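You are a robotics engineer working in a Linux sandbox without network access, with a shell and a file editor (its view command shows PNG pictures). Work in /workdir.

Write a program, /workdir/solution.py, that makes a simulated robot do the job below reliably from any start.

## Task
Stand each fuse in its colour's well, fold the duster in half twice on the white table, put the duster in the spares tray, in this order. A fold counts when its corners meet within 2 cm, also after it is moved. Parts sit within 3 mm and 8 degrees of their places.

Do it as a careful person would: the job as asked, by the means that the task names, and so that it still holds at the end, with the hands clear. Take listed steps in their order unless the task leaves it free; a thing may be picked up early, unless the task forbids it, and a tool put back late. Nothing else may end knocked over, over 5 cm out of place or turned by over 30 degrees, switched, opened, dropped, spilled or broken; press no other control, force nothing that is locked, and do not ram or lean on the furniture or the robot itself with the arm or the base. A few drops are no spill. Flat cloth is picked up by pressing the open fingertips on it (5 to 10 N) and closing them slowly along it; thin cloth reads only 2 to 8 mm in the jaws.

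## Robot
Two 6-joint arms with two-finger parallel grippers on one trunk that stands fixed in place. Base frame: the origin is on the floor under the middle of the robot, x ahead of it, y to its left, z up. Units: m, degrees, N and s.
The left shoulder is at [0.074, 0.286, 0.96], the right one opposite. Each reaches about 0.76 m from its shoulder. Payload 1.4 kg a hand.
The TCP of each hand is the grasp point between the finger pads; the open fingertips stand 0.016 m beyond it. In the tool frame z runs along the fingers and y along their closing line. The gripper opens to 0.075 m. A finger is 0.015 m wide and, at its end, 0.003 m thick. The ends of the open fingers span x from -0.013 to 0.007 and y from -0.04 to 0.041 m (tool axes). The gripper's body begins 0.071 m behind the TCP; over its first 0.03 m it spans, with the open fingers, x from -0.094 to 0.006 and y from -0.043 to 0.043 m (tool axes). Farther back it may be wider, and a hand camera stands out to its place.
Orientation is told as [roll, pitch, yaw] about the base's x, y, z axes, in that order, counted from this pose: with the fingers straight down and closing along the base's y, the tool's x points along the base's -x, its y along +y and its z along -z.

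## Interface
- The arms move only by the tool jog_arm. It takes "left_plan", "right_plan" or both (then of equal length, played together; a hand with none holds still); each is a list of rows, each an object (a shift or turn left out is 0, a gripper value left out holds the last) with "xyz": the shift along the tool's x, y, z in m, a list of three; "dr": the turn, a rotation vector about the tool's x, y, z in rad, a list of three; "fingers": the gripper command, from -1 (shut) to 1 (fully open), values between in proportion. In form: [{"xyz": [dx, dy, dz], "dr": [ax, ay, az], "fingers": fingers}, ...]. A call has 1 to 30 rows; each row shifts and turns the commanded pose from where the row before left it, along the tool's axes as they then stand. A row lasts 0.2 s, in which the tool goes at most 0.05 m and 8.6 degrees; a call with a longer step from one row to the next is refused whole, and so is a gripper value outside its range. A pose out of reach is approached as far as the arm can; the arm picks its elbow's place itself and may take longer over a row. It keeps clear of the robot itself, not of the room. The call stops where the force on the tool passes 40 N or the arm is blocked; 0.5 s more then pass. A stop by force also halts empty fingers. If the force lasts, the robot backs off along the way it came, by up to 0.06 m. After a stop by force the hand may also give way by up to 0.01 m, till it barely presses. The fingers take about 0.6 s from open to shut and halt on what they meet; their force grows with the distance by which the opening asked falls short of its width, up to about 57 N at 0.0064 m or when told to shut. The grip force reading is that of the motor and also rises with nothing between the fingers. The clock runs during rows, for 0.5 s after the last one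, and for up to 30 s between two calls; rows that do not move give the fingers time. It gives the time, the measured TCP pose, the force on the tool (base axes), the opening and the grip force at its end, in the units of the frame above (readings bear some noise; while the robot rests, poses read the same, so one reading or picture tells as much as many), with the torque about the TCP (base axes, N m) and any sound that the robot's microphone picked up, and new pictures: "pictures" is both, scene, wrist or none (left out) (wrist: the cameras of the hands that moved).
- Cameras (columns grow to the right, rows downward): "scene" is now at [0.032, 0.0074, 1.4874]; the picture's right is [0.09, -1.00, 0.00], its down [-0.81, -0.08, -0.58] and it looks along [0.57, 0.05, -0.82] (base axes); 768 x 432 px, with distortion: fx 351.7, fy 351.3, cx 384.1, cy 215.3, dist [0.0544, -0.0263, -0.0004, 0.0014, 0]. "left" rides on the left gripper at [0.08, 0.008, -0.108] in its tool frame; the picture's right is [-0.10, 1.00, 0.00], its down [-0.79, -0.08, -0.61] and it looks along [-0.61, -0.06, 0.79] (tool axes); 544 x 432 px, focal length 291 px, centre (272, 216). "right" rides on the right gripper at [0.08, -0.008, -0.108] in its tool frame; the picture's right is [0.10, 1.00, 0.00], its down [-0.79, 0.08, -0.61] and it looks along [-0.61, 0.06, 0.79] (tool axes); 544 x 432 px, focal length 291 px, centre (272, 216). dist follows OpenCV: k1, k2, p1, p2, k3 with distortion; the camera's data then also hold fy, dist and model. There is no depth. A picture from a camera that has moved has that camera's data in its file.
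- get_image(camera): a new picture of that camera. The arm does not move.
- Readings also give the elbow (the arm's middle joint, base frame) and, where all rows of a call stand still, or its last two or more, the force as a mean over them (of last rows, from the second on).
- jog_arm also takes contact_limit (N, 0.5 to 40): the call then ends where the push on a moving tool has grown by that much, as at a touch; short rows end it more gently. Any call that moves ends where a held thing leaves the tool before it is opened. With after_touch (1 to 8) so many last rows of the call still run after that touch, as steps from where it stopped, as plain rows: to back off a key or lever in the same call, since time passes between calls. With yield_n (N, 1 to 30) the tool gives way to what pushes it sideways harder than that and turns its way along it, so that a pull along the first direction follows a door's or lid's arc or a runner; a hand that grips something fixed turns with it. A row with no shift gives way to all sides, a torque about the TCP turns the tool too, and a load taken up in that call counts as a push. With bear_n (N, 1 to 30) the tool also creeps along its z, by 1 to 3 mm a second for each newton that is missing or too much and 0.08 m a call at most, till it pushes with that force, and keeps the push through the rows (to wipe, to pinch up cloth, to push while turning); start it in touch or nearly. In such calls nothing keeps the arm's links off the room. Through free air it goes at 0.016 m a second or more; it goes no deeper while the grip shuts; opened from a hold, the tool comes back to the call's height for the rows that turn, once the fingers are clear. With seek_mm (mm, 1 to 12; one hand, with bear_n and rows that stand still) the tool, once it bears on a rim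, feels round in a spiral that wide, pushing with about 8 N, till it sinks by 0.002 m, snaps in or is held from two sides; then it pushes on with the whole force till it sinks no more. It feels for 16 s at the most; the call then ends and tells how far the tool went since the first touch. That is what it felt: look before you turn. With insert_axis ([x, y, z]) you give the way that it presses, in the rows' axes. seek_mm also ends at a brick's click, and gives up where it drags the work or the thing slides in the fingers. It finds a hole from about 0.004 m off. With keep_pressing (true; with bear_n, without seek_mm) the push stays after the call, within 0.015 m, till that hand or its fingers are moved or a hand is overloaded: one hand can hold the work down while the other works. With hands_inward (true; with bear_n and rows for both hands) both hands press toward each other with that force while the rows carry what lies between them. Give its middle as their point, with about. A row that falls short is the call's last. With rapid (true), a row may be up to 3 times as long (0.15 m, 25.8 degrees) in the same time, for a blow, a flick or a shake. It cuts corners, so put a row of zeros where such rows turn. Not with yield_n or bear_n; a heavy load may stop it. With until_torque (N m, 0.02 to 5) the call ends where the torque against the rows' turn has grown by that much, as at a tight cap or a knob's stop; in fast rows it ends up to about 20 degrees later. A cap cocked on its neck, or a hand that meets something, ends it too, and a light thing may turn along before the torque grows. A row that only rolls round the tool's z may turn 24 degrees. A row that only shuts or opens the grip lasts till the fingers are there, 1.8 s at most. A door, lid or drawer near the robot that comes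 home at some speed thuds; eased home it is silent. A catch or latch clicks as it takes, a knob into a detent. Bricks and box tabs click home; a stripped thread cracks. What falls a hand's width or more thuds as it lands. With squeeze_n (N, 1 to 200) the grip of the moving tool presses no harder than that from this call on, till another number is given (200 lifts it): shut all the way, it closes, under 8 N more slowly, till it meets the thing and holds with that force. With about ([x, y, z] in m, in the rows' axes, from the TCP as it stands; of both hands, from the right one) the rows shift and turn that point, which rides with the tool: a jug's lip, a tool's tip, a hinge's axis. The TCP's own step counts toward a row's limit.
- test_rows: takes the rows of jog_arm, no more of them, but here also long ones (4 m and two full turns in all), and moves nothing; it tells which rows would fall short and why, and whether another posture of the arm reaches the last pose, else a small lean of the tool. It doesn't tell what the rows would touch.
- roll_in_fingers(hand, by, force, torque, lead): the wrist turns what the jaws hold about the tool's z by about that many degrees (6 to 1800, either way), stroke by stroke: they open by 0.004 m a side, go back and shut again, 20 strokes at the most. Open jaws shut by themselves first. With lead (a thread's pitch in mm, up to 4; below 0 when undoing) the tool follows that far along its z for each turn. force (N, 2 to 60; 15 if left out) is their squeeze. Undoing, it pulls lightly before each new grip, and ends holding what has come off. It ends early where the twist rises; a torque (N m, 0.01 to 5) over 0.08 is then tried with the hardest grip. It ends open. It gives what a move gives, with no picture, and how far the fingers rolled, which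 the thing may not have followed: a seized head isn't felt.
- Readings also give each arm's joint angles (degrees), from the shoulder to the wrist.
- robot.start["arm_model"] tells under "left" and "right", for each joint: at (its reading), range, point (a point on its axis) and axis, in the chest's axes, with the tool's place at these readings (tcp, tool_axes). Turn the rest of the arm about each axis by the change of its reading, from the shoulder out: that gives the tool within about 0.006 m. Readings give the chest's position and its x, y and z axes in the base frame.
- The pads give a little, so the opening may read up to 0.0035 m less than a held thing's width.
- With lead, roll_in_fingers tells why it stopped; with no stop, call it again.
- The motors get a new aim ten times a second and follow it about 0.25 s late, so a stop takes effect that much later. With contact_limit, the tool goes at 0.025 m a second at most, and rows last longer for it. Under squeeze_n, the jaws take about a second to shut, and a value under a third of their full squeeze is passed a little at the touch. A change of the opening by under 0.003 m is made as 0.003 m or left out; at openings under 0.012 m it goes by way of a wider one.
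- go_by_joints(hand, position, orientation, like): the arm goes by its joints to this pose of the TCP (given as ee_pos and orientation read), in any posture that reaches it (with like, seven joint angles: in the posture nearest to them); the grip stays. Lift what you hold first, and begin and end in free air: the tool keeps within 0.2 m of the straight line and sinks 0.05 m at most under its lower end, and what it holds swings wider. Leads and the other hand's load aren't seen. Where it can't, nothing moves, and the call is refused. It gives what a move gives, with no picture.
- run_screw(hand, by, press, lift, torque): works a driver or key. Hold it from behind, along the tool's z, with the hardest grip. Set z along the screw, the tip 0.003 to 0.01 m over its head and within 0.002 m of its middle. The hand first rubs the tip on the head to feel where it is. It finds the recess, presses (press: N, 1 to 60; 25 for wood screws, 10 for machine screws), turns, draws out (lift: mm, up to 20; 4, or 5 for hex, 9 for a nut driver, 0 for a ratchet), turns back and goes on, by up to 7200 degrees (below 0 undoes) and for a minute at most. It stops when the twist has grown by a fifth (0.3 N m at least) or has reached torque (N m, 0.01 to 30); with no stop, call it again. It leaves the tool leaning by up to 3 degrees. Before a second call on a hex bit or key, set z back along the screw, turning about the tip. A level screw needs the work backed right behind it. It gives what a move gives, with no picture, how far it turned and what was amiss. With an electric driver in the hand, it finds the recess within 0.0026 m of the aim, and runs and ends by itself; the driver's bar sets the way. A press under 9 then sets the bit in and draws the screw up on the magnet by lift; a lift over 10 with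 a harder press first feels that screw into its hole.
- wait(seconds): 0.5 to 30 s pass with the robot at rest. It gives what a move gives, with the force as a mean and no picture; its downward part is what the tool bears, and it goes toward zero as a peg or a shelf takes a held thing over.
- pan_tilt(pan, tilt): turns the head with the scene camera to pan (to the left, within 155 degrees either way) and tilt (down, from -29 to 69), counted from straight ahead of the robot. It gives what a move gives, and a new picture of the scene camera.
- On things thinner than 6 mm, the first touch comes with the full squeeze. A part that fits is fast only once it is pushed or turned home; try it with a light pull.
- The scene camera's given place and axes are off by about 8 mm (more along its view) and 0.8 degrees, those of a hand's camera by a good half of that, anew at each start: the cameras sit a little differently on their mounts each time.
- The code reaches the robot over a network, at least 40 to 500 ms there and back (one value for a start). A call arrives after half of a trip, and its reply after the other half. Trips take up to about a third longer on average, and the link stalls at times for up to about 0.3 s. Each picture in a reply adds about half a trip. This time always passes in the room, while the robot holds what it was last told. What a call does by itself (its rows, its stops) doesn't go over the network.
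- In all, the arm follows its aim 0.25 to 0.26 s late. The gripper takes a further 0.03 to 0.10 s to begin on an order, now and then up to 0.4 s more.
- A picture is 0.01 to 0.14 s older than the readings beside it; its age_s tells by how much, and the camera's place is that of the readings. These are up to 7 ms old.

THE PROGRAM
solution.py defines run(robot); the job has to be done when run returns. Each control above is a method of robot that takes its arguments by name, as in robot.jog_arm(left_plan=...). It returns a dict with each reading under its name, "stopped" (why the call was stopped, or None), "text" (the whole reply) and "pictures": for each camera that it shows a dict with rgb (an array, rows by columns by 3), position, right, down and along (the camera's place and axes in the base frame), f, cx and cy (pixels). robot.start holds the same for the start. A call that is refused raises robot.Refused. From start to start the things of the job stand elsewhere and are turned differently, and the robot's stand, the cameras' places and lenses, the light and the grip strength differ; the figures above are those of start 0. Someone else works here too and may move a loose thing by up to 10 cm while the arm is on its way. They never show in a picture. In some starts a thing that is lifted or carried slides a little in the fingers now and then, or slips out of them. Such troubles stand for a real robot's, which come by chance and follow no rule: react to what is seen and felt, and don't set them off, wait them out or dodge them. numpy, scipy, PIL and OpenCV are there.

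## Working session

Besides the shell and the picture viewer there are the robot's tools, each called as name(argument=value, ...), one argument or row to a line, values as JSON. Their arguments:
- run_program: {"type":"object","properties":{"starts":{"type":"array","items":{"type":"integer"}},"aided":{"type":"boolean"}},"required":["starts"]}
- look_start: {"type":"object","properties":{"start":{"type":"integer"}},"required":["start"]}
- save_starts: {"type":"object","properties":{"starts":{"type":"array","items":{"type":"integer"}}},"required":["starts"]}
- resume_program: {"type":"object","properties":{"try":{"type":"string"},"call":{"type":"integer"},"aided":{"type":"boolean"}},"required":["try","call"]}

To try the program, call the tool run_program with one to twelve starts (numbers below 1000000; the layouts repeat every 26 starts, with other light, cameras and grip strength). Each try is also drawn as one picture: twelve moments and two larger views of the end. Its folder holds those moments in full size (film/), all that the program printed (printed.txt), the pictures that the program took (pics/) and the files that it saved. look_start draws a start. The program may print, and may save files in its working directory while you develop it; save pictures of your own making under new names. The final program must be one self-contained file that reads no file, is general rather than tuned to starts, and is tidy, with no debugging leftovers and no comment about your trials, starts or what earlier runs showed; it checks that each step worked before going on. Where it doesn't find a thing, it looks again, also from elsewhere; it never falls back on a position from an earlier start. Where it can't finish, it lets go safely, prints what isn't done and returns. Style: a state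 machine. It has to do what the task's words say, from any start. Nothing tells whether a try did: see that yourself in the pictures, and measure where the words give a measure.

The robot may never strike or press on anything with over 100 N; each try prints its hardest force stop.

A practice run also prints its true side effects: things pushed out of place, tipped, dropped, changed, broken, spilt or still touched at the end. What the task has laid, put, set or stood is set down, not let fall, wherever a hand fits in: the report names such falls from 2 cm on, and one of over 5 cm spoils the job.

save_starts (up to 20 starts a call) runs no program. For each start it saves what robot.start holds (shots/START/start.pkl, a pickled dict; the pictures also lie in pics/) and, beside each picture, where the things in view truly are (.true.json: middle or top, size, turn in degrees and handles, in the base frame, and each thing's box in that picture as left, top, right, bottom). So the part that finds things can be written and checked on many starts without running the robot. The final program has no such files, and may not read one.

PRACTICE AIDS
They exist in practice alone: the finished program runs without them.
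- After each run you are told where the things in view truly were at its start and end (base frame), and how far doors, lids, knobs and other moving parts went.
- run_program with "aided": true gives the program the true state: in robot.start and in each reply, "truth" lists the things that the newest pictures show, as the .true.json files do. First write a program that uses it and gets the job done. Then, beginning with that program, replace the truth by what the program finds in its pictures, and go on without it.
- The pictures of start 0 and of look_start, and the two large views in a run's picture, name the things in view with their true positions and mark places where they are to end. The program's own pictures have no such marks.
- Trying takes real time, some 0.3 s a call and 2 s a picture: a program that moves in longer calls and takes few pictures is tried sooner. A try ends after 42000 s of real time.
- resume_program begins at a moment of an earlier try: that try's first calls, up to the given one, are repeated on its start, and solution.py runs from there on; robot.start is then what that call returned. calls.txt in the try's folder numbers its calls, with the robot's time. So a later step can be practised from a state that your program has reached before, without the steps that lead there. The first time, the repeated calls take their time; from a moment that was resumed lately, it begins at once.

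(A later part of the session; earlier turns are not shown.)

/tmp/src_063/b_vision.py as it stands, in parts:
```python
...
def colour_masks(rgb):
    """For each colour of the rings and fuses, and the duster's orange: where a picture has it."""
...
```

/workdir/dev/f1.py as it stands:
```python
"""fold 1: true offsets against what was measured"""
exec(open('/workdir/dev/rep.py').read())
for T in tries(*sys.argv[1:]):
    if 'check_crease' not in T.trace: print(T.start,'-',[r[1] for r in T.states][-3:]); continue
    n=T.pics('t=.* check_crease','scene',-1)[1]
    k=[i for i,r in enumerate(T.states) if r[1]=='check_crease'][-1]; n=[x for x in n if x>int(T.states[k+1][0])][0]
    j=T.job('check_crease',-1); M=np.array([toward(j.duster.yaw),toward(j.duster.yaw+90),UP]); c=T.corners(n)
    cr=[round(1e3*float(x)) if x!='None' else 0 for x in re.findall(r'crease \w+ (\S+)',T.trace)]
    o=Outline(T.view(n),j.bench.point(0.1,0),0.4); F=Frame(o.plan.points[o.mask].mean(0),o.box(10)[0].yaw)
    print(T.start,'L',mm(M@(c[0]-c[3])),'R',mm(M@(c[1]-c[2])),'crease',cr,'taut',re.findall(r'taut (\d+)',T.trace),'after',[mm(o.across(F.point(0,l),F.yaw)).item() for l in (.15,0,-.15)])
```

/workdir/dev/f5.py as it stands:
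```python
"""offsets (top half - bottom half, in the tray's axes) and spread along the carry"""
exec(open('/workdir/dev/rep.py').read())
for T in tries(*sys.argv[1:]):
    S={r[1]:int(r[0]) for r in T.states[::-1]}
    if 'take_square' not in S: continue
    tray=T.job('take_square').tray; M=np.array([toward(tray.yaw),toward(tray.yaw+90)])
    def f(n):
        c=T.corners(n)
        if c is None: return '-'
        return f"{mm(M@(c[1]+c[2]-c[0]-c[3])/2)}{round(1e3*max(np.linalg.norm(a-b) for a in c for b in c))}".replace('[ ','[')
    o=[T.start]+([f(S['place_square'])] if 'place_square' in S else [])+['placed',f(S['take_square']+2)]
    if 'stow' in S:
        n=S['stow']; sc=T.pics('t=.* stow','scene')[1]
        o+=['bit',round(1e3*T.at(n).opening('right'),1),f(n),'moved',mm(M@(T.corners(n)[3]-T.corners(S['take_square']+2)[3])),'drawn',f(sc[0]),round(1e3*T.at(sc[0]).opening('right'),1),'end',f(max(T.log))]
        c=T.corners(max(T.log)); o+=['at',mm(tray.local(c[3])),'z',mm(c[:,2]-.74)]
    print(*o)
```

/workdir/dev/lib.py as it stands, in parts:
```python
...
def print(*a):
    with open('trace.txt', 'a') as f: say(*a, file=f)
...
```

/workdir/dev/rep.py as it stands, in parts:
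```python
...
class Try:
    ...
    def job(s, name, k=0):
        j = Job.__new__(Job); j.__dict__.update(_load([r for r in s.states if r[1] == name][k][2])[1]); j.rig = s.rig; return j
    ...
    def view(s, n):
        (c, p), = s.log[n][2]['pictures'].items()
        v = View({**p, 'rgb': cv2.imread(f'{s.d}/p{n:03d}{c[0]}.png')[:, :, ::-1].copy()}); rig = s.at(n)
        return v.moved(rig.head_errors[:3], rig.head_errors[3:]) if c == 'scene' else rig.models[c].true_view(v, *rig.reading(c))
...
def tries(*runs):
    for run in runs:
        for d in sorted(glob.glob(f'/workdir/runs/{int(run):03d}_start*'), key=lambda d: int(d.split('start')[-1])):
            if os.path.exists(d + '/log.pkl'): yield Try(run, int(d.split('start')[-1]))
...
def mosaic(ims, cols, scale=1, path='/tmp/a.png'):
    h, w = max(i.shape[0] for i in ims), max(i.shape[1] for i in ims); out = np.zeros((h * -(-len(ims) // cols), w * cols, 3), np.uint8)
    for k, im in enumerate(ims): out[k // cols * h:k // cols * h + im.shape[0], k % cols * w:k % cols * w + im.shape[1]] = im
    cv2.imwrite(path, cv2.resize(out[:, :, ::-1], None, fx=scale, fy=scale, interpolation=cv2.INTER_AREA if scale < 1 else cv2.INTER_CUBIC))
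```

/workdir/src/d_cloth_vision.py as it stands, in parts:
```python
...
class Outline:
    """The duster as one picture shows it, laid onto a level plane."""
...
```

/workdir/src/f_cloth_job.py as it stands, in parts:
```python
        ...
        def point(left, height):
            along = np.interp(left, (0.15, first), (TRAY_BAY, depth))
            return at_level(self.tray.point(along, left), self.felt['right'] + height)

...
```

```bash
cd /workdir && cat dev/f3.sh; cat dev/f4.py | head -30; python dev/f1.py 064 | cut -c1-220
```

```text
#!/bin/bash
R=$(printf %03d $1)
for d in /workdir/runs/${R}_start*; do echo -n "${d##*start} "; sed -n '/fold_over/,/^survey \[/p' $d/trace.txt | awk '/^TRUTH/{match($0,/2-3 \[[^]]*\]/); t=substr($0,RSTART+4,RLENGTH-4); if(a==1){printf "open %s ", t; a=2}} /landed/{printf "landed %s ", t} /alone/{printf "alone %s ", t; a=1} /^survey/{print "end", t}'; done
exec(open('/workdir/dev/rep.py').read())
M=np.array([toward(15),toward(105),UP])
rows=[]
for T in tries(*sys.argv[1:]):
    if 'landed' not in T.trace: continue
    try:
        n0=int([r for r in T.states if r[1]=='fold_over'][0][0])
        grip=M@(T.corners(n0)[2]-T.at(n0).fingertips('right'))
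        ns=T.pics('fold_over','scene')[1][0]
        nl=T.pics('landed','right')[0][-1]
        ne=T.pics('landed','scene')[1][0]
        c=T.corners(nl); rig=T.at(nl)
        land=M@(c[2]-rig.fingertips('right')); m=(land[1]-grip[1])/2; d=m-land[1]
        tip=M@(rig.fingertips('right')-c[3]); ltip=M@(rig.fingertips('left')-c[3])
        e=T.corners(ne); fin=M@(e[2]-e[3])
        seg=T.trace[T.trace.index('fold_over'):T.trace.index('landed')]
        st=np.array(re.search(r'stack \[(.*?)\]',seg)[1].split(),float)
        print(T.run,T.start,'inset',mm(m),'frame',mm(d),'tip',mm(tip[1]-d),'ltip',mm(ltip[1]-d),'stack err',mm((M@(st-T.corners(ns)[3]))[1]-d),'slid',mm(M@(c[3]-T.corners(ns)[3]))[1],mm(M@(e[3]-c[3]))[1],'landed',mm((M@(c[2]-c[3]))[1]),'fin',mm(fin[:2]), 'z',mm(land[2]+tip[2]))
    except Exception as ex: print(T.start,repr(ex))
442 L [-4  6  4] R [ 9  6 13] crease [175, 183, 191] taut ['340'] after [190, 189, 192]
444 L [-3  2 21] R [ 8  3 12] crease [173, 178, 183, 176, 182, 185] taut ['337', '338'] after [185, 186, 187]
449 L [-10  -4   4] R [ 8  0 11] crease [196, 189, 196] taut ['341'] after [201, 198, 191]
451 L [0 2 7] R [9 4 8] crease [186, 184, 180, 181, 188, 188] taut ['335', '336'] after [185, 187, 189]
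452 L [-5 -1  3] R [ 5  1 10] crease [193, 184, 187] taut ['332'] after [194, 188, 187]
455 L [9 4 6] R [ 2  5 10] crease [174, 182, 185] taut ['343'] after [184, 186, 187]
457 - ['drop_step', 'survey_duster', 'pinch_heap']
458 L [26 11  2] R [ 2 11 10] crease [174, 180, 183, 177, 181, 186] taut ['341', '341'] after [186, 186, 185]
459 L [ 0  3 13] R [ 8  5 11] crease [179, 189, 184] taut ['333'] after [182, 185, 186]
462 L [-9  2  5] R [7 3 5] crease [194, 189, 188] taut ['337'] after [196, 188, 189]
463 - ['survey_fuses', 'choose_fuse', 'approach_fuse']
464 L [-3  2  5] R [ 6  5 11] crease [181, 180, 183, 177, 182, 188] taut ['340', '343'] after [187, 188, 187]
```

```bash
cd /workdir && for s in 462 452 449 451; do echo == $s; awk '/ raise_end/{p=1} /place_square/{p=0} p' runs/064_start$s/trace.txt | grep -v 'pic \|arrive\|pressed' | sed 's/TRUTH.*top/T top/' | cut -c1-170; done | head -120
```

```text
== 462
#186 t=329 raise_end
  corner left ([558.7 117.3 742.8], [-0 -9 0], -3, 0.9803)
  corner right ([384.3 76.7 738.7], [-1 -3 0], 0, 0.7987)
T top 24 | 0-3 [-8 1 4] 1-2 [4 3 3] 2-3 [7 -369 4] spread 371
   closed {left: (6.9, 12, [-2 -12 0])}
T top 36 | 0-3 [-8 1 4] 1-2 [5 6 6] 2-3 [27 -370 1] spread 372
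#197 t=346 take_corners
T top 36 | 0-3 [-8 1 4] 1-2 [5 6 7] 2-3 [27 -370 1] spread 372
  corner right ([417.1 71.1 738.7], [19 -12 0], 12, 0.6537)
   end [0.4156 0.0768 0.7347] seen-true [-6 -4 -5] 0.03026
T top 37 | 0-3 [-8 1 4] 1-2 [5 6 4] 2-3 [29 -363 0] spread 366
   slid [4 -2 -0] seen-true [-10 -2 -4] true-tip [-46 -30 2]
T top 36 | 0-3 [-8 1 4] 1-2 [4 9 14] 2-3 [14 -343 17] spread 345
   slid [9 -0 6] seen-true [30 -25 -21] true-tip [-31 -8 13]
T top 40 | 0-3 [-8 1 4] 1-2 [2 1 -1] 2-3 [14 -324 39] spread 327
   closed {right: (2.5, 0)}  rel tips [[-31 7 19] [-33 6 20]]
#213 t=361 fold_over
T top 168 | 0-3 [-8 2 4] 1-2 [5 2 -3] 2-3 [-44 -254 162] spread 305
   stack [0.4268 0.1646 0.7376] 8 (0.03394, -0.2655) rel tips [[-35 14 14] [-40 12 17]]
T top 123 | 0-3 [-8 2 4] 1-2 [2 -5 -3] 2-3 [-16 -86 113] spread 143
   near (-0.003122, -0.04) 
T top 63 | 0-3 [-8 2 4] 1-2 [3 -6 -2] 2-3 [-9 -43 55] spread 72
T top 46 | 0-3 [-8 2 4] 1-2 [2 -8 -2] 2-3 [-12 -34 36] spread 55
T top 45 | 0-3 [-8 3 4] 1-2 [2 -7 -2] 2-3 [-13 -34 37] spread 55
   aimed {left: [561.9 135.7 746.6], right: [467.7 136.7 758.3]} 
   landed rel tips [[-36 -6 18] [-39 1 20]]
T top 43 | 0-3 [-8 2 5] 1-2 [2 -7 -3] 2-3 [-33 -28 37] spread 58
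T top 43 | 0-3 [-8 0 5] 1-2 [2 -7 -3] 2-3 [-25 -28 34] spread 52
   released 
T top 43 | 0-3 [-8 0 5] 1-2 [2 -7 -4] 2-3 [-25 -28 34] spread 52
   alone rel tips [[-36 -4 15] [-39 3 19]]
T top 32 | 0-3 [-8 0 5] 1-2 [4 -4 -4] 2-3 [-31 -33 26] spread 52
T top 27 | 0-3 [-9 2 4] 1-2 [3 -4 0] 2-3 [-36 -35 0] spread 51
   released 
#230 t=390 survey_duster
survey [0.4531 0.0079 0.7346] 15.77 size 0.2027 0.1877 1.001
   in tray ([57.2935 279.067], [312.763 508.181])
== 452
#188 t=342 raise_end
  corner left ([561.6 121.4 743.7], [3 -5 0], -3, 0.9738)
  corner right ([385.2 82.8 741.2], [0 3 0], 0, 0.8573)
T top 22 | 0-3 [-7 -2 3] 1-2 [7 1 7] 2-3 [-3 -374 0] spread 374
   closed {left: (7, 12, [0 -13 -0])}
T top 34 | 0-3 [-7 -2 3] 1-2 [7 3 5] 2-3 [13 -372 0] spread 372
#200 t=364 take_corners
  corner right ([407.9 77.9 741.2], [9 -12 0], 12, 0.7797)
   end [0.4072 0.0804 0.7372] seen-true [-8 -2 -2] 0.02065
T top 34 | 0-3 [-7 -2 3] 1-2 [9 5 4] 2-3 [13 -372 0] spread 372
   slid [5 -2 -1] seen-true [-7 0 -2] true-tip [-62 -35 -1]
T top 34 | 0-3 [-7 -2 3] 1-2 [14 -9 13] 2-3 [1 -349 19] spread 360
T top 34 | 0-3 [-7 -2 3] 1-2 [14 -9 12] 2-3 [1 -349 19] spread 360
   slid [7 -0 4] seen-true [16 -9 -21] true-tip [-29 -9 14]
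T top 34 | 0-3 [-7 -2 3] 1-2 [6 0 -2] 2-3 [5 -349 33] spread 351
   closed {right: (2.6, 0)}  rel tips [[-20 -13 13] [-26 -14 15]]
#216 t=380 fold_over
T top 175 | 0-3 [-7 -2 3] 1-2 [5 2 -1] 2-3 [-24 -251 174] spread 307
   stack [0.4123 0.1542 0.7399] 11.24 (0.0267, -0.2555) rel tips [[-24 6 25] [-28 4 26]]
T top 124 | 0-3 [-7 -1 3] 1-2 [3 0 -5] 2-3 [-10 -81 123] spread 148
   near (0.002543, -0.04) 
T top 64 | 0-3 [-6 0 3] 1-2 [3 -2 -4] 2-3 [-3 -32 63] spread 71
T top 48 | 0-3 [-7 -1 3] 1-2 [3 -2 -5] 2-3 [-4 -27 47] spread 54
T top 49 | 0-3 [-8 -1 3] 1-2 [2 -3 -5] 2-3 [-7 -27 48] spread 56
   aimed {left: [549.8 133.7 747.8], right: [449.2 126.6 760]} 
   landed rel tips [[-25 6 24] [-27 9 29]]
T top 49 | 0-3 [-6 0 5] 1-2 [2 -3 -5] 2-3 [-13 -29 48] spread 57
T top 49 | 0-3 [-6 -3 4] 1-2 [2 -3 -5] 2-3 [1 -30 48] spread 57
   released 
T top 49 | 0-3 [-6 -3 4] 1-2 [3 -2 -5] 2-3 [1 -30 48] spread 57
   alone rel tips [[-24 7 24] [-27 8 29]]
T top 42 | 0-3 [-6 -3 4] 1-2 [4 0 -4] 2-3 [-6 -30 41] spread 51
T top 27 | 0-3 [-5 -4 6] 1-2 [4 0 -1] 2-3 [-15 -28 2] spread 32
   released 
#233 t=410 survey_duster
survey [0.4929 -0.0163 0.7369] 29.48 size 0.1919 0.1864 1.011
   in tray ([77.9499 306.898], [263.88 475.57])
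== 449
#190 t=363 raise_end
  corner left ([559 122.1 743.8], [0 -4 0], 0, 0.9302)
  corner right ([379.9 79.3 742.9], [-5 -1 0], 0, 0.9074)
T top 22 | 0-3 [-10 -3 1] 1-2 [10 3 9] 2-3 [6 -374 0] spread 374
   closed {left: (6.4, 12, [2 -9 -0])}
T top 30 | 0-3 [-10 -3 1] 1-2 [9 5 10] 2-3 [15 -372 2] spread 372
#202 t=386 take_corners
T top 30 | 0-3 [-10 -3 1] 1-2 [9 5 9] 2-3 [15 -372 2] spread 372
  corner right ([401 75.8 742.9], [7 -10 0], 12, 0.7286)
   end [0.4008 0.0766 0.7389] seen-true [-12 3 -2] 0.01947
T top 30 | 0-3 [-10 -3 1] 1-2 [9 5 10] 2-3 [15 -372 2] spread 372
T top 30 | 0-3 [-10 -3 1] 1-2 [9 5 10] 2-3 [15 -372 3] spread 372
   slid [3 -2 -0] seen-true [-15 2 -3] true-tip [-56 -38 -1]
T top 37 | 0-3 [-10 -3 1] 1-2 [10 8 7] 2-3 [8 -356 29] spread 357
   slid [8 1 6] seen-true [-7 16 -29] true-tip [-19 -22 19]
T top 36 | 0-3 [-10 -3 1] 1-2 [7 3 0] 2-3 [14 -359 35] spread 361
   closed {right: (2.6, 0)}  rel tips [[-8 -26 10] [-15 -29 10]]
#217 t=401 fold_over
T top 190 | 0-3 [-11 -3 1] 1-2 [6 3 -2] 2-3 [-1 -248 189] spread 312
   stack [0.38 0.1527 0.7392] 13.72 (0.04075, -0.2588) rel tips [[-9 0 35] [-15 -2 37]]
T top 133 | 0-3 [-11 -2 1] 1-2 [2 -1 -7] 2-3 [-2 -62 132] spread 146
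T top 133 | 0-3 [-11 -2 1] 1-2 [2 -1 -7] 2-3 [-2 -62 132] spread 146
   near (-0.0001404, -0.04) 
T top 71 | 0-3 [-11 -2 1] 1-2 [2 -5 -6] 2-3 [-1 -9 70] spread 71
T top 56 | 0-3 [-11 -2 1] 1-2 [2 -5 -5] 2-3 [-2 -4 55] spread 55
T top 53 | 0-3 [-11 -3 1] 1-2 [3 -5 -5] 2-3 [-1 -3 52] spread 52
   aimed {left: [527.9 140.7 753.3], right: [428.6 131.4 763.1]} 
   landed rel tips [[-18 14 25] [-20 19 30]]
T top 53 | 0-3 [-11 -3 0] 1-2 [2 -5 -6] 2-3 [-3 2 52] spread 53
T top 53 | 0-3 [-10 -6 0] 1-2 [2 -5 -6] 2-3 [5 9 52] spread 56
   released 
   alone rel tips [[-18 14 25] [-20 18 31]]
T top 45 | 0-3 [-10 -6 0] 1-2 [2 -1 -7] 2-3 [-7 9 44] spread 46
T top 20 | 0-3 [-11 -5 0] 1-2 [2 6 -10] 2-3 [-16 17 10] spread 28
   released 
#234 t=430 survey_duster
survey [0.4227 0.0047 0.7362] 22.11 size 0.2028 0.2006 1.002
   in tray ([36.3465 251.099], [270.775 486.31])
== 451
#281 t=480 raise_end
  corner left ([569.6 133.7 748], [11 7 0], 0, 0.9001)
  corner right ([386.8 85.9 739.3], [2 6 0], 0, 0.8335)
T top 21 | 0-3 [0 2 6] 1-2 [9 7 7] 2-3 [22 -371 0] spread 374
```

```bash
cd /workdir && cat dev/rep.py && cat dev/at.py && python dev/f4.py 063 064 | cut -c1-150
```

```text
"""Offline access to a try: T = Try(run, start); T.view(n), T.corners(n), T.tips(hand, n), T.job(state)"""
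import glob, re, pickle, sys, os
src = ''.join(open(f).read() for f in sorted(glob.glob('/workdir/src/[a-y]_*.py'))) + open('/workdir/dev/wrap.py').read()
exec(src, globals())
def note(*a): pass
class Try:
    def __init__(s, run, start):
        s.d = f'/workdir/runs/{int(run):03d}_start{start}'; s.start = start; s.run = run
        s.log = pickle.load(open(s.d + '/log.pkl', 'rb')); s.trace = open(s.d + '/trace.txt').read(); s.lines = s.trace.split('\n')
        s.states = [l.split() for l in open(s.d + '/states.txt')]
        s.rig = Rig.__new__(Rig); s.rig.__dict__.update(_load(s.states[-1][2])[2])
    def job(s, name, k=0):
        j = Job.__new__(Job); j.__dict__.update(_load([r for r in s.states if r[1] == name][k][2])[1]); j.rig = s.rig; return j
    def at(s, n):
        r = {}
        for k in range(max(1, n - 6), n + 1): r.update(s.log.get(k, (0, 0, {}))[2])
        s.rig.reply = r; return s.rig
    def view(s, n):
        (c, p), = s.log[n][2]['pictures'].items()
        v = View({**p, 'rgb': cv2.imread(f'{s.d}/p{n:03d}{c[0]}.png')[:, :, ::-1].copy()}); rig = s.at(n)
        return v.moved(rig.head_errors[:3], rig.head_errors[3:]) if c == 'scene' else rig.models[c].true_view(v, *rig.reading(c))
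    def corners(s, n):
        for k in range(n, 0, -1):
            for t in s.log.get(k, (0, 0, {}))[2].get('truth') or []:
                if t['name'] == 'duster': return np.array(t['own_corners'])
    def pics(s, pattern, cam='', nth=0):
        """Pictures before and after the line."""
        i = [i for i, l in enumerate(s.lines) if re.search(pattern, l)][nth]
        P = [(j, int(m[1])) for j, l in enumerate(s.lines) for m in [re.match(r'\s*#(\d+) pic ' + cam, l)] if m]
        return [n for j, n in P if j < i], [n for j, n in P if j > i]
def tries(*runs):
    for run in runs:
        for d in sorted(glob.glob(f'/workdir/runs/{int(run):03d}_start*'), key=lambda d: int(d.split('start')[-1])):
            if os.path.exists(d + '/log.pkl'): yield Try(run, int(d.split('start')[-1]))
mm = lambda v: np.round(1e3 * np.asarray(v, float)).astype(int)
def mosaic(ims, cols, scale=1, path='/tmp/a.png'):
    h, w = max(i.shape[0] for i in ims), max(i.shape[1] for i in ims); out = np.zeros((h * -(-len(ims) // cols), w * cols, 3), np.uint8)
    for k, im in enumerate(ims): out[k // cols * h:k // cols * h + im.shape[0], k % cols * w:k % cols * w + im.shape[1]] = im
    cv2.imwrite(path, cv2.resize(out[:, :, ::-1], None, fx=scale, fy=scale, interpolation=cv2.INTER_AREA if scale < 1 else cv2.INTER_CUBIC))
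"""at.py RUN 'regex' offsets(comma, in pictures before(-)/after(+) the line) cols scale crop starts..."""
import sys,re,cv2,numpy as np
run,pat,offs,cols,scale,crop,*starts=sys.argv[1:]; cols=int(cols); scale=float(scale); ims=[]
nth=0
if '@' in pat: pat,nth=pat.split('@'); nth=int(nth)
for s in starts:
    d=f'/workdir/runs/{int(run):03d}_start{s}'; L=open(d+'/trace.txt').read().split('\n')
    hits=[i for i,l in enumerate(L) if re.search(pat,l)]
    if len(hits)<=(nth if nth>=0 else -nth-1): continue
    i=hits[nth]; pics=[(j,*re.match(r'\s*#(\d+) pic (\w)',l).groups()) for j,l in enumerate(L) if re.match(r'\s*#\d+ pic',l)]
    for o in map(int,offs.split(',')):
        c=[p for p in pics if p[0]<i] if o<0 else [p for p in pics if p[0]>i]
        try: _,n,cam=c[o if o<0 else o-1]
        except IndexError: continue
        im=cv2.imread(f'{d}/p{int(n):03d}{cam}.png')
        if crop!='-': x0,y0,x1,y1=map(int,crop.split(',')); im=im[y0:y1,x0:x1]
        if cam!='s': im=im[::-1,::-1]
        im=cv2.resize(im,None,fx=scale,fy=scale,interpolation=cv2.INTER_CUBIC if scale>1 else cv2.INTER_AREA); cv2.putText(im,f'{s}:{n}{cam}',(2,12),0,0.45,(255,0,0),1); ims.append(im)
h,w=max(i.shape[0] for i in ims),max(i.shape[1] for i in ims); out=np.zeros((h*-(-len(ims)//cols),w*cols,3),np.uint8)
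for k,im in enumerate(ims): out[k//cols*h:k//cols*h+im.shape[0],k%cols*w:k%cols*w+im.shape[1]]=im
cv2.imwrite('/tmp/a.png',out); print(out.shape)
063 391 inset 20 frame 6 tip -33 ltip -53 stack err 3 slid 0 11 landed -13 fin [-2  1] z 40
063 394 inset 20 frame 4 tip -19 ltip -36 stack err 19 slid 4 -7 landed 1 fin [-10  12] z 39
063 396 inset 21 frame 12 tip -35 ltip -29 stack err -1 slid 5 -2 landed -14 fin [11 -5] z 30
063 399 inset 23 frame 3 tip -37 ltip -46 stack err -1 slid 4 8 landed -13 fin [-12  -9] z 46
063 402 inset 19 frame 14 tip -33 ltip -58 stack err 2 slid -1 5 landed -14 fin [-3  6] z 40
063 408 inset 21 frame 12 tip -32 ltip -53 stack err 4 slid 1 -1 landed -11 fin [2 9] z 48
063 419 inset 18 frame 6 tip -28 ltip -52 stack err 8 slid 1 -1 landed -10 fin [-1  7] z 49
063 421 inset 17 frame 8 tip -38 ltip -55 stack err -3 slid 0 1 landed -21 fin [-14   8] z 45
063 424 inset 20 frame 10 tip -32 ltip -49 stack err 4 slid 1 5 landed -11 fin [-5  6] z 51
063 427 inset 21 frame -2 tip -19 ltip -40 stack err 18 slid 1 37 landed 2 fin [-9 -1] z 35
063 430 inset 19 frame 16 tip -26 ltip -50 stack err 11 slid 1 15 landed -7 fin [-4  3] z 36
063 435 inset 19 frame 3 tip -32 ltip -46 stack err 4 slid -1 -5 landed -13 fin [ 1 -1] z 46
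064 442 inset 24 frame 9 tip -28 ltip -47 stack err 10 slid 0 0 landed -3 fin [-1 16] z 48
064 444 inset -18 frame 11 tip -29 ltip -46 stack err 4 slid -1 0 landed -48 fin [-2 -6] z 46
064 449 inset 24 frame 5 tip -27 ltip -44 stack err 8 slid 2 21 landed -3 fin [-16  17] z 52
064 451 inset 23 frame 6 tip -37 ltip -55 stack err -1 slid 1 -5 landed -14 fin [-8 22] z 43
064 452 inset 11 frame 3 tip -38 ltip -57 stack err -1 slid 1 4 landed -27 fin [-15 -28] z 48
064 455 inset 18 frame 9 tip -30 ltip -48 stack err 2 slid 0 -3 landed -12 fin [-2  5] z 50
064 458 inset 17 frame -1 tip -26 ltip -41 stack err 9 slid 2 8 landed -8 fin [-3 10] z 51
064 459 inset 19 frame 6 tip -30 ltip -48 stack err 6 slid 1 -8 landed -11 fin [-5  2] z 49
064 462 inset -2 frame -4 tip -31 ltip -57 stack err 5 slid -1 36 landed -34 fin [-36 -35] z 37
064 464 inset 21 frame 4 tip -31 ltip -48 stack err 6 slid 1 1 landed -10 fin [-9 -3] z 48
```

```bash
cd /workdir && python dev/f5.py 061 062 063 2>&1 | sed 's/ at .*//; s/moved [^]]*\]//' | cut -c1-150
```

```text
Traceback (most recent call last):
  File "/workdir/dev/f5.py", line 14, in <module>
    o+=['bit',round(1e3*T.at(n).opening('right'),1),f(n),'moved',mm(M@(T.corners(n)[3]-T.corners(S['take_square']+2)[3])),'drawn',f(sc[0]),round(1e3*T
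                                                                                                                                    ~~^^^
IndexError: list index out of range
```

```bash
cd /workdir && python dev/at.py 064 't=.* fold_over' -4,-3,-2 3 0.62 - 462 452 444 451 455
```

```text
(1340, 1011, 3)
```

View /tmp/a.png

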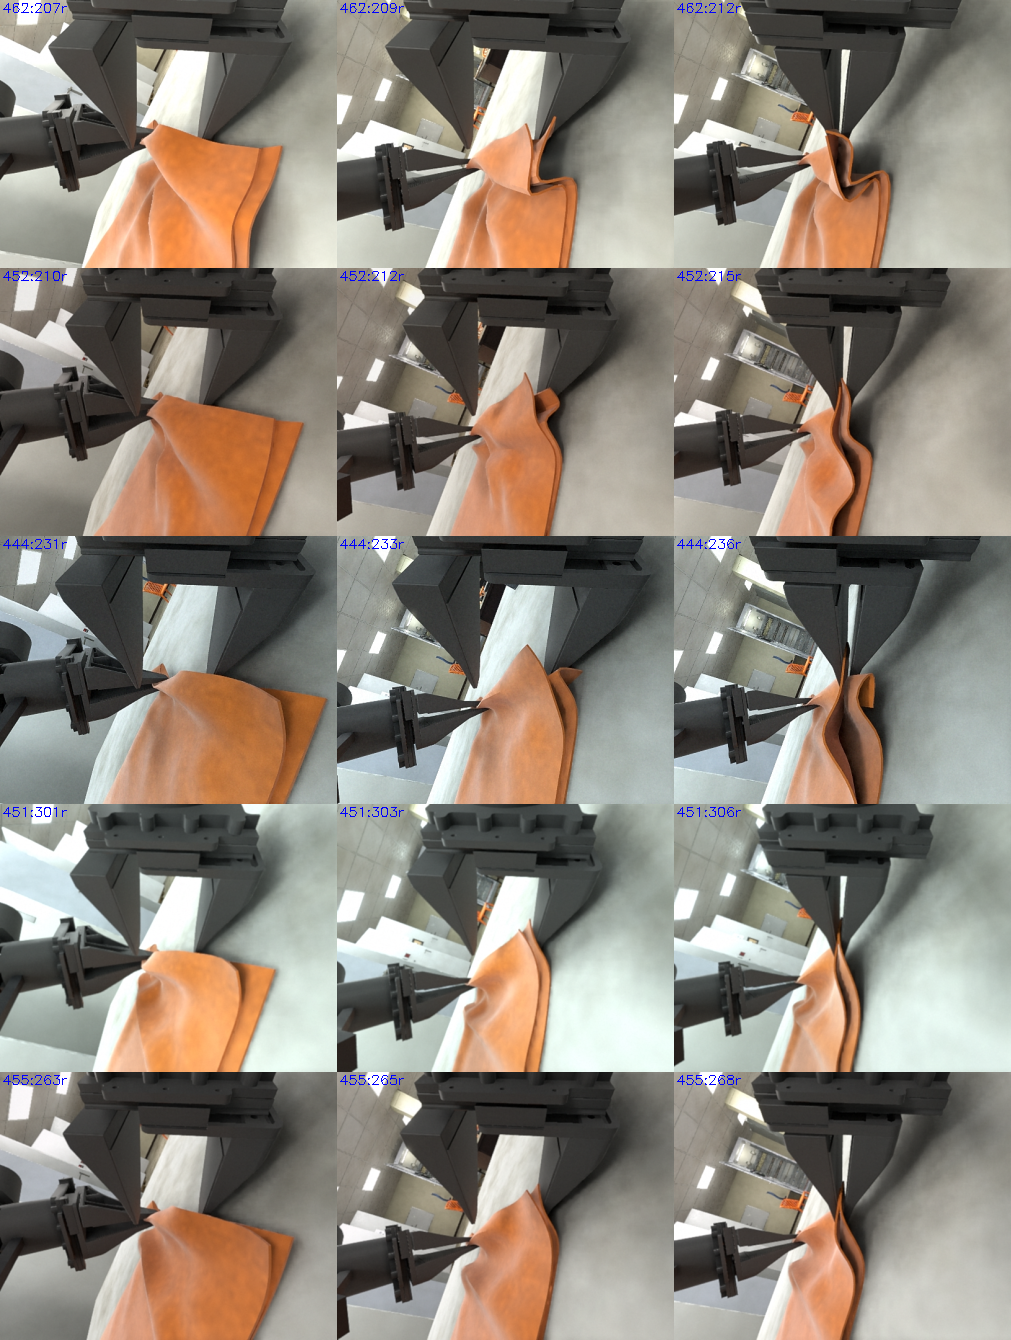

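```bash
cd /workdir; grep -h '^variant' runs/0[45][0-9]_start*/trace.txt runs/06*/trace.txt | sort | uniq -c | cut -c1-200; python dev/f5.py 063 2>&1 | sed 's/ at .*//; s/moved [^]]*\]//' | cut -c1-150;  python dev/f5.py 062 2>&1 | sed 's/ at .*//; s/moved [^]]*\]//' | cut -c1-150
```

```text
      2 variant {ENTRY: (0.09, 0.04, 70)}
      3 variant {RAISE: (0, 0.01)}
      3 variant {RAISE: (0, 0.032)}
      3 variant {RAISE: (0.012, 0.07)}
      6 variant {SQUARE_WAY: ((0.092, -0.022), (0.092, 0.036))}
     68 variant {}
391 [1 -2]5 placed [0 -1]6 bit 5.4 [0 0]7  drawn [0 0]9 5.4 end [1 1]9
394 [-8  9]17 placed [-5 11]17 bit 3.5 [-4 10]12  drawn [-4  3]7 3.5 end [-3  4]7
396 [17  2]31 placed [16 11]37 bit 4.8 [17 15]39  drawn [10 14]37 4.4 end [9 14]38
399 [-10  -3]17 placed [-12   1]18 bit 2.8 [-12   1]18  drawn [-21  -3]35 2.8 end [-20  -5]35
402 [-1  7]10 placed [1 6]10 bit 8.5 [-1  6]10  drawn [-12  -6]23 3.4 end [-13 -16]27
408 [0 8]13 placed [1 9]14 bit 4.3 [1 9]13  drawn [-2  4]11 4.0 end [-2  4]11
419 [2 0]9 placed [2 3]11 bit 13.1 [1 4]12  drawn [1 17]20 13.1 end [1 18]21
421 [-9 11]18 placed [-7 13]18 bit 3.7 [-8 13]19  drawn [-7  7]14 3.7 end [-7  9]14
424 [-3  4]9 placed [-2  5]10 bit 6.0 [-3  5]10  drawn [-5  0]10 6.0 end [-5  1]9
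427 [-7 -3]9 placed [-7 -2]10 bit 3.6 [-8 -1]10  drawn [-6  4]9 3.6 end [-5  6]9
430 [-6  0]9 placed [-6  1]10 bit 5.7 [-7  2]9  drawn [-8  0]11 5.5 end [-8  2]10
435 [5 -2]9 placed [4 -1]9 bit 4.2 [3 -1]8  drawn [3 1]10 4.2 end [3 2]10
365 [4 5]10 placed [4 5]11 bit 3.8 [4 5]11  drawn [-1  3]8 3.8 end [0 3]8
367 [-2 24]26 placed [5 31]34 bit 13.5 [8 31]34  drawn [11 29]35 2.6 end [10 28]34
368 [1 10]16 placed [3 10]16 bit 6.6 [4 9]16  drawn [5 1]15 6.3 end [4 4]13
369 [9 5]25 placed [10  1]24 bit 3.6 [9 4]24  drawn [4 9]14 3.6 end [4 10]14
370 [7 -7]12 placed [5 -8]12
372 [9 6]17 placed [11  4]16 bit 4.2 [10  6]17  drawn [9 4]14 4.2 end [9 5]14
373 [105  -3]208 placed [98 -34]209 bit 2.8 [89 -53]208  drawn [82 -64]204 2.6 end [86 -67]208
375 [-13  -4]37 placed [-14  -2]37 bit 11.2 [-15  -2]38  drawn [-10   4]42 11.2 end [-11  15]36
376 [3 19]21 placed [11 20]24 bit 3.0 [17 18]26  drawn [17 12]30 3.0 end [15 17]27
378 [-3  4]11 placed [-2  4]10 bit 13.0 [-2  4]10  drawn [-1 12]16 13.0 end [-1 13]15
382 [8 28]34 placed [16 24]34 bit 6.0 [18 23]34  drawn [17  8]30 5.7 end [18 16]28
383 [9 -4]18 placed [7 -7]19 bit 3.6 [7 -6]17  drawn [8 -1]29 3.6 end [9 9]15
```

```bash
cd /workdir && sed -n '/choose_places/,$p' runs/064_start457/trace.txt | grep -v 'pic \|TRUTH' | cut -c1-200 | head -40; grep -h calibrated runs/064_start*/trace.txt | cut -c1-120; for d in runs/064_start*; do echo ${d##*start} $(grep -c 'grasp_fuse' $d/trace.txt) $(grep -c 'insert_fuse' $d/trace.txt) $(grep -c 'search_fuses' $d/trace.txt) $(grep -c '!' $d/trace.txt); done
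```

```text
#207 t=353 choose_places
bench [0.3 0.18 0.7341] 2 [0.385 0.08 0.7341]
#207 t=353 survey_duster
survey [0.7929 -0.15 0.7341] 0 size 0.303 0.5948 1.791
#208 t=353 pinch_heap
  #209 ! left hand out of reach, approached as far as the arm can: row 22 (row 22: the arm is stretched; short by 0.006 m and 4.0 degrees) right hand out of reach, approached as far as the arm can: ro
  corner left None
  corner right None
#211 t=360 drop_step
#213 t=364 survey_duster
survey [0.7974 -0.171 0.7341] 0 size 0.306 0.537 1.981
#216 t=372 pinch_heap
  #217 ! left hand out of reach, approached as far as the arm can: row 19 (row 19: the arm is stretched; short by 0.004 m and 3.0 degrees)
  corner left None
  corner right None
#219 t=378 drop_step
#221 t=381 survey_duster
survey [0.7929 -0.1665 0.7341] 0 size 0.3105 0.537 1.954
#224 t=390 pinch_heap
  #225 ! left hand out of reach, approached as far as the arm can: row 19 (row 19: the arm is stretched; short by 0.005 m and 3.0 degrees)
  corner left None
  corner right None
#227 t=395 drop_step
#229 t=398 survey_duster
survey [0.7884 -0.1515 0.7341] 0 size 0.315 0.5505 1.887
#232 t=407 pinch_heap
calibrated 0.5123 (5, 4, 4, 2, 4, 4, 5, 5, 3, 5) [0.4785 -0.2729 0.7561] 11.81
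calibrated 1.061 (5, 3, 3, 4, 5, 5, 5, 5, 5, 5) [0.4884 -0.2539 0.7502] 14.73
calibrated 0.7092 (5, 3, 4, 3, 5, 5, 5, 5, 4, 5) [0.4217 -0.2722 0.7584] 14.31
calibrated 1.033 (5, 3, 4, 3, 5, 5, 5, 5, 4, 5) [0.3692 -0.3423 0.7648] 7.056
calibrated 0.6153 (5, 3, 4, 4, 5, 5, 5, 5, 4, 5) [0.4198 -0.2966 0.7591] 14.31
calibrated 0.955 (5, 4, 4, 3, 5, 5, 5, 5, 3, 5) [0.4517 -0.3155 0.7605] 15.87
calibrated 0.7466 (5, 3, 3, 4, 5, 5, 5, 5, 5, 5) [0.4198 -0.2854 0.7563] 16.23
calibrated 0.625 (5, 3, 3, 4, 5, 5, 5, 5, 4, 5) [0.4057 -0.2943 0.7589] 12.63
calibrated 0.9655 (5, 3, 4, 4, 5, 5, 5, 5, 4, 5) [0.4328 -0.3194 0.762] 12.64
calibrated 0.6723 (5, 4, 4, 3, 5, 5, 5, 5, 4, 5) [0.4108 -0.3135 0.7568] 10.32
calibrated 1.232 (5, 3, 3, 3, 5, 5, 5, 5, 4, 5) [0.3425 -0.3533 0.7683] 2.006
calibrated 0.7048 (5, 3, 4, 3, 5, 5, 5, 5, 4, 5) [0.4529 -0.2543 0.7597] 15.93
442 5 7 5 0
444 5 7 0 0
449 5 6 1 0
451 5 16 0 0
452 5 8 0 0
455 5 13 3 1
457 5 13 5 3
458 5 7 2 0
459 5 11 0 0
462 5 7 0 0
463 3 4 0 0
464 5 10 0 1
```

```bash
cd /workdir && cat > /tmp/q.py <<'EOF'
exec(open('/workdir/dev/rep.py').read())
T=Try(64,457); v=T.view(208); j=T.job('pinch_heap')
o=Outline(v, j.bench.point(0.2,-0.1),0.6)
im=v.rgb.copy(); m=colour_masks(v.rgb)['orange']; im2=im.copy(); im2[m]=(255,0,255)
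mosaic([im,im2],1)
EOF
python /tmp/q.py
```

```text
(no output)
```

View /tmp/a.png

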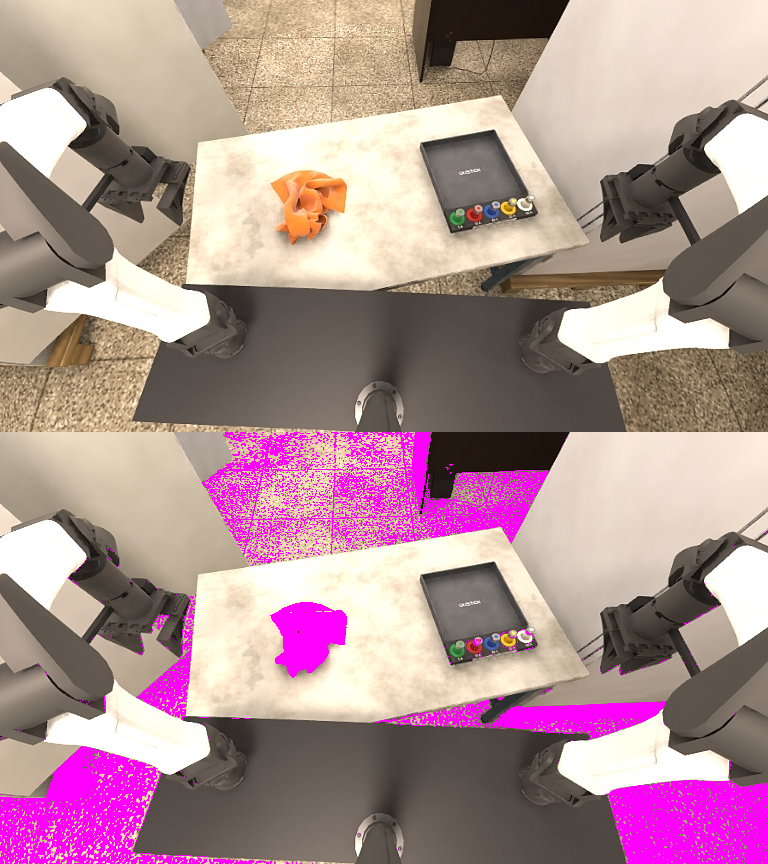

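```bash
cd /workdir && ls dev | tr '\n' ' '; ls shots | wc -l; nproc; cat > /tmp/q.py <<'EOF'
exec(open('/workdir/dev/rep.py').read())
def cast(rgb):
    p=np.float32(rgb[::4,::4]).reshape(-1,3); hi,lo=p.max(1),p.min(1)
    g=p[(lo>0.65*hi)&(hi>50)&(hi<250)]
    return np.median(g/g.mean(1,keepdims=True),0)
for T in tries(64):
    o=[]
    for c in 'slr':
        C=np.array([cast(cv2.imread(f)[:,:,::-1]) for f in sorted(glob.glob(T.d+f'/p*{c}.png'))])
        o.append(f"{c} {np.round(C.mean(0),2)} sd {C.std(0).max():.3f}")
    print(T.start,*o)
EOF
python /tmp/q.py
```

```text
at.py balls.py base0.py blk.py build.py cal1.py cal2.py cal3.py cal4.py calls.py chain.py cmp.sh e1.py e2.py e3.py e4.py e5.py ed.py f1.py f2.sh f3.sh f4.py f5.py g1.py grid.py last2.sh lib.py mk.sh mock.py mos.py off.py plan2.py rep.py show.sh sum.py t1.py t2.py t3.py t4.py t5.py t6.py t7.py t8.py t_held.py trays.pkl two.sh w1.py w2.py wrap.py x0.py x1.py x10.py x2.py x3.py x4.py x5.py x6.py x7.py x8.py x9.py y0.py y1.py y2.py y3.py y4.py ytr.py 26
2
442 s [1.09 1.01 0.9 ] sd 0.001 l [1.07 1.01 0.92] sd 0.006 r [1.05 1.02 0.93] sd 0.007
444 s [0.94 1.02 1.04] sd 0.002 l [0.92 1.03 1.05] sd 0.009 r [0.96 1.02 1.01] sd 0.008
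449 s [1.04 1.02 0.94] sd 0.001 l [1.02 1.04 0.94] sd 0.008 r [1.03 1.02 0.95] sd 0.007
451 s [1.02 1.02 0.96] sd 0.001 l [1.02 1.02 0.96] sd 0.008 r [0.97 1.03 1.  ] sd 0.006
452 s [1.02 1.01 0.97] sd 0.001 l [1.04 1.01 0.95] sd 0.007 r [1.04 1.01 0.95] sd 0.007
455 s [0.99 1.02 0.99] sd 0.001 l [1.05 1.   0.94] sd 0.008 r [1.02 1.01 0.97] sd 0.007
457 s [1.1 1.  0.9] sd 0.000 l [1.01 1.02 0.96] sd 0.008 r [1.04 1.02 0.94] sd 0.009
458 s [1.01 1.01 0.99] sd 0.002 l [1.   1.02 0.99] sd 0.008 r [1.04 1.   0.96] sd 0.008
459 s [0.97 1.01 1.02] sd 0.001 l [0.98 1.01 1.01] sd 0.010 r [0.99 1.02 1.  ] sd 0.006
462 s [1.   1.02 0.99] sd 0.001 l [1.   1.01 0.99] sd 0.009 r [1.02 1.02 0.96] sd 0.006
463 s [0.98 1.01 1.  ] sd 0.000 l [1.   1.01 0.99] sd 0.006 r [1.   1.01 0.99] sd 0.004
464 s [1.02 1.01 0.97] sd 0.001 l [1.05 1.   0.95] sd 0.006 r [1.03 1.01 0.96] sd 0.007
```

```bash
cd /workdir; sed -n '/survey_fuses/,/choose_places/p' runs/064_start451/trace.txt | grep 'in hand\|lowered\|pushed\|tray moved\|^fuse' | cut -c1-110 | paste -sd' ' | sed 's/ in hand/\n  in hand/g; s/ fuse /\nfuse /g' | cut -c1-230
```

```text
fuse white [0.2901 -0.4055 0.7716] moved 0.002364
  in hand 0.5649 [-0.0005 0.0004 0.0001] [0.1168 0.0509 -0] tray moved 0.002516   lowered [-0.2827 1.5388 14.4355] (0.1, 1, 14.1)
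  in hand 0.5758 [-0.0001 -0.0005 0.0001] [0.1745 0.0531 -0.0001] tray moved 0.002968   lowered [1.0063 1.0984 -2.4708] (0, -0.2, 2.4)
fuse blue [0.2934 -0.451 0.7716] moved 0.004632
  in hand 0.6305 [-0.0029 0.0003 0.0146] [0.2046 4.2871 0.0019] tray moved 0.001065   lowered [-0.6578 2.0927 9.9109] (-0.4, -0.3, 12.2)   pushed [-0.5646 2.0942 9.0167] (-1.6, -0.6, 22.5)
  in hand 0.6589 [-0.0001 -0.0004 -0] [0.1072 -0.0174 -0.0071] tray moved 0.001211   lowered [-1.788 1.5429 9.9496] (-1.1, -1.2, 13.9)   pushed [-1.5962 1.7374 9.1528] (-1.4, -0.7, 21.9)
  in hand 0.6825 [-0.0002 0.0005 -0.0001] [0.0842 -0.0053 -0.0055] tray moved 0.0003115   lowered [-4.2538 2.8188 10.096] (-0.1, -0.5, 12.5)   pushed [-4.1315 2.6811 8.9897] (-2.2, -0.9, 22.5)
  in hand 0.6686 [0.0004 -0.0002 -0] [0.0867 -0.0081 -0.0057] tray moved 0.0002522   lowered [-0.893 3.5689 10.1008] (-1.8, -0.1, 13.5)   pushed [-0.6961 3.3555 9.1046] (-3.4, -0.2, 22.1)
  in hand 0.6337 [0.0002 -0.0001 -0] [0.0803 0.0108 -0.0051] tray moved 0.0005351   lowered [3.5329 2.0126 -3.7814] (-0.3, 0.2, -0.1)
fuse green [0.2609 -0.33 0.7716] moved 0.002606
  in hand 0.6584 [-0.0006 0.0003 0] [0.1405 0.0449 0.0008] tray moved 0.0008889   lowered [-1.3988 1.0167 14.853] (0.2, -0.5, 13.8)
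  in hand 0.5859 [-0.0012 -0.0004 -0] [0.1144 0.0485 0.0007] tray moved 0.001567   lowered [-2.402 2.0098 14.539] (0.1, -1.2, 15.1)
  in hand 0.6469 [0.0008 0.0001 -0] [0.1105 0.0566 0.0007] tray moved 0.00121   lowered [-3.6607 2.2886 14.8653] (-0.2, -1.1, 13.4)
  in hand 0.616 [-0.0002 -0.0001 -0] [0.0503 0.0855 0.0007] tray moved 0.0005189   lowered [-2.1677 3.4999 15.0326] (-0.1, -1.2, 14.1)
  in hand 0.6316 [0.0006 -0 0] [0.0038 0.0353 0.0003] tray moved 0.0003701   lowered [0.4109 0.8711 -1.9617] (-0.3, 0.2, 2.6)
fuse yellow [0.249 -0.1986 0.7716] moved 0.003266
  in hand 0.6616 [-0.0011 0.0001 0] [0.0328 0.0624 0.0003] tray moved 0.002432   lowered [-2.625 0.641 14.129] (-0.4, -0.4, 11.3)
  in hand 0.6898 [0.0001 -0 -0] [0.0464 0.0389 0.0004] tray moved 0.0007531   lowered [0.539 0.0791 -2.9589] (-1.4, -0.4, 1.9)
fuse red [0.271 -0.1295 0.7716] moved 0.00345
  in hand 0.6963 [-0.0013 0.0003 -0] [-0.05 0.1936 0.0001] tray moved 0.0005173   lowered [-0.9125 2.1226 14.6155] (-0.2, 0.5, 14.9)
  in hand 0.6832 [0 -0.0004 -0] [0.0585 0.1689 -0.0004] tray moved 0.001225   lowered [1.5277 1.4392 -2.2662] (0.3, -0.9, 5)
```

```bash
cd /workdir && python - <<'EOF'
import glob,re
n=0
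for f in sorted(glob.glob('runs/*/trace.txt')):
    t=open(f).read()
    S=re.findall(r'^#\d+ t=\d+ (\w+)',t,re.M)
    if 'carry_fuse' not in S: continue
    n+=1
    drops=sum(a=='carry_fuse' and b=='withdraw' for a,b in zip(S,S[1:]))
    miss=sum(a=='grasp_fuse' and b=='withdraw' for a,b in zip(S,S[1:]))
    slid=[m for m in re.findall(r'in hand \S+ \[\S+ \S+ (\S+)\]',t) if abs(float(m))>0.003]
    moved=[m for m in re.findall(r'^fuse .* moved (\S+)',t,re.M) if float(m)>0.02]
    tm=[m for m in re.findall(r'^tray moved (\S+)',t,re.M) if float(m)>0.008]
    if drops or miss or slid or moved or tm: print(f[5:-10],'drops',drops,'miss',miss,'slid',slid,'moved',moved,'tray',tm)
print(n)
EOF
```

```text
011_start0 drops 0 miss 0 slid ['0.0042', '-0.0067'] moved [] tray []
012_start10 drops 3 miss 0 slid ['0.0033', '0.0035'] moved [] tray []
012_start2 drops 0 miss 0 slid ['0.0065', '0.0041'] moved [] tray []
012_start5 drops 3 miss 0 slid [] moved [] tray []
012_start7 drops 0 miss 0 slid ['0.0186'] moved [] tray []
013_start10 drops 0 miss 0 slid ['0.0032'] moved [] tray []
013_start2 drops 0 miss 0 slid ['0.0052', '0.0068'] moved [] tray []
013_start5 drops 1 miss 0 slid ['0.0121'] moved [] tray []
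031_start26 drops 0 miss 0 slid ['0.0255'] moved [] tray []
031_start28 drops 0 miss 0 slid ['0.0057'] moved [] tray []
031_start32 drops 0 miss 0 slid ['0.0122'] moved [] tray []
031_start39 drops 0 miss 0 slid ['0.0136', '0.0083'] moved [] tray []
064_start451 drops 0 miss 0 slid ['0.0146'] moved [] tray []
064_start457 drops 0 miss 0 slid ['0.0205', '0.0033'] moved [] tray []
064_start459 drops 0 miss 0 slid ['0.0055'] moved [] tray []
40
```

```bash
cd /workdir && grep -H '^variant' $(grep -l 'variant {RAISE' runs/*/trace.txt | sed 's/_start.*/_start*\/trace.txt/' | sort -u) | sed 's/runs.//; s/.trace.txt:variant//' | paste -sd' ' | fold -w 200
```

```text
050_start157 {} 050_start159 {} 050_start161 {} 050_start186 {RAISE: (0.012, 0.07)} 050_start188 {RAISE: (0.012, 0.07)} 050_start191 {RAISE: (0.012, 0.07)} 050_start219 {ENTRY: (0.09, 0.04, 70)} 050_s
tart220 {ENTRY: (0.09, 0.04, 70)} 051_start235 {} 051_start238 {} 051_start240 {} 051_start263 {RAISE: (0, 0.032)} 051_start269 {RAISE: (0, 0.032)} 051_start271 {RAISE: (0, 0.032)} 051_start291 {RAISE
: (0, 0.01)} 051_start298 {RAISE: (0, 0.01)} 051_start300 {RAISE: (0, 0.01)}
```

```bash
cd /workdir && python dev/at.py 051 't=.* take_corners' 1,2,3,4 4 0.5 - 263 269 271 291 && cp /tmp/a.png /tmp/b.png && python dev/at.py 064 't=.* take_corners' 1 4 0.5 - 462 452 444 451 455 459 464 458 && python -c "
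import cv2,numpy as np
cv2.imwrite('/tmp/a.png',np.vstack([cv2.imread('/tmp/b.png'),cv2.imread('/tmp/a.png')]))"
```

```text
(864, 1088, 3)
(432, 1088, 3)
```

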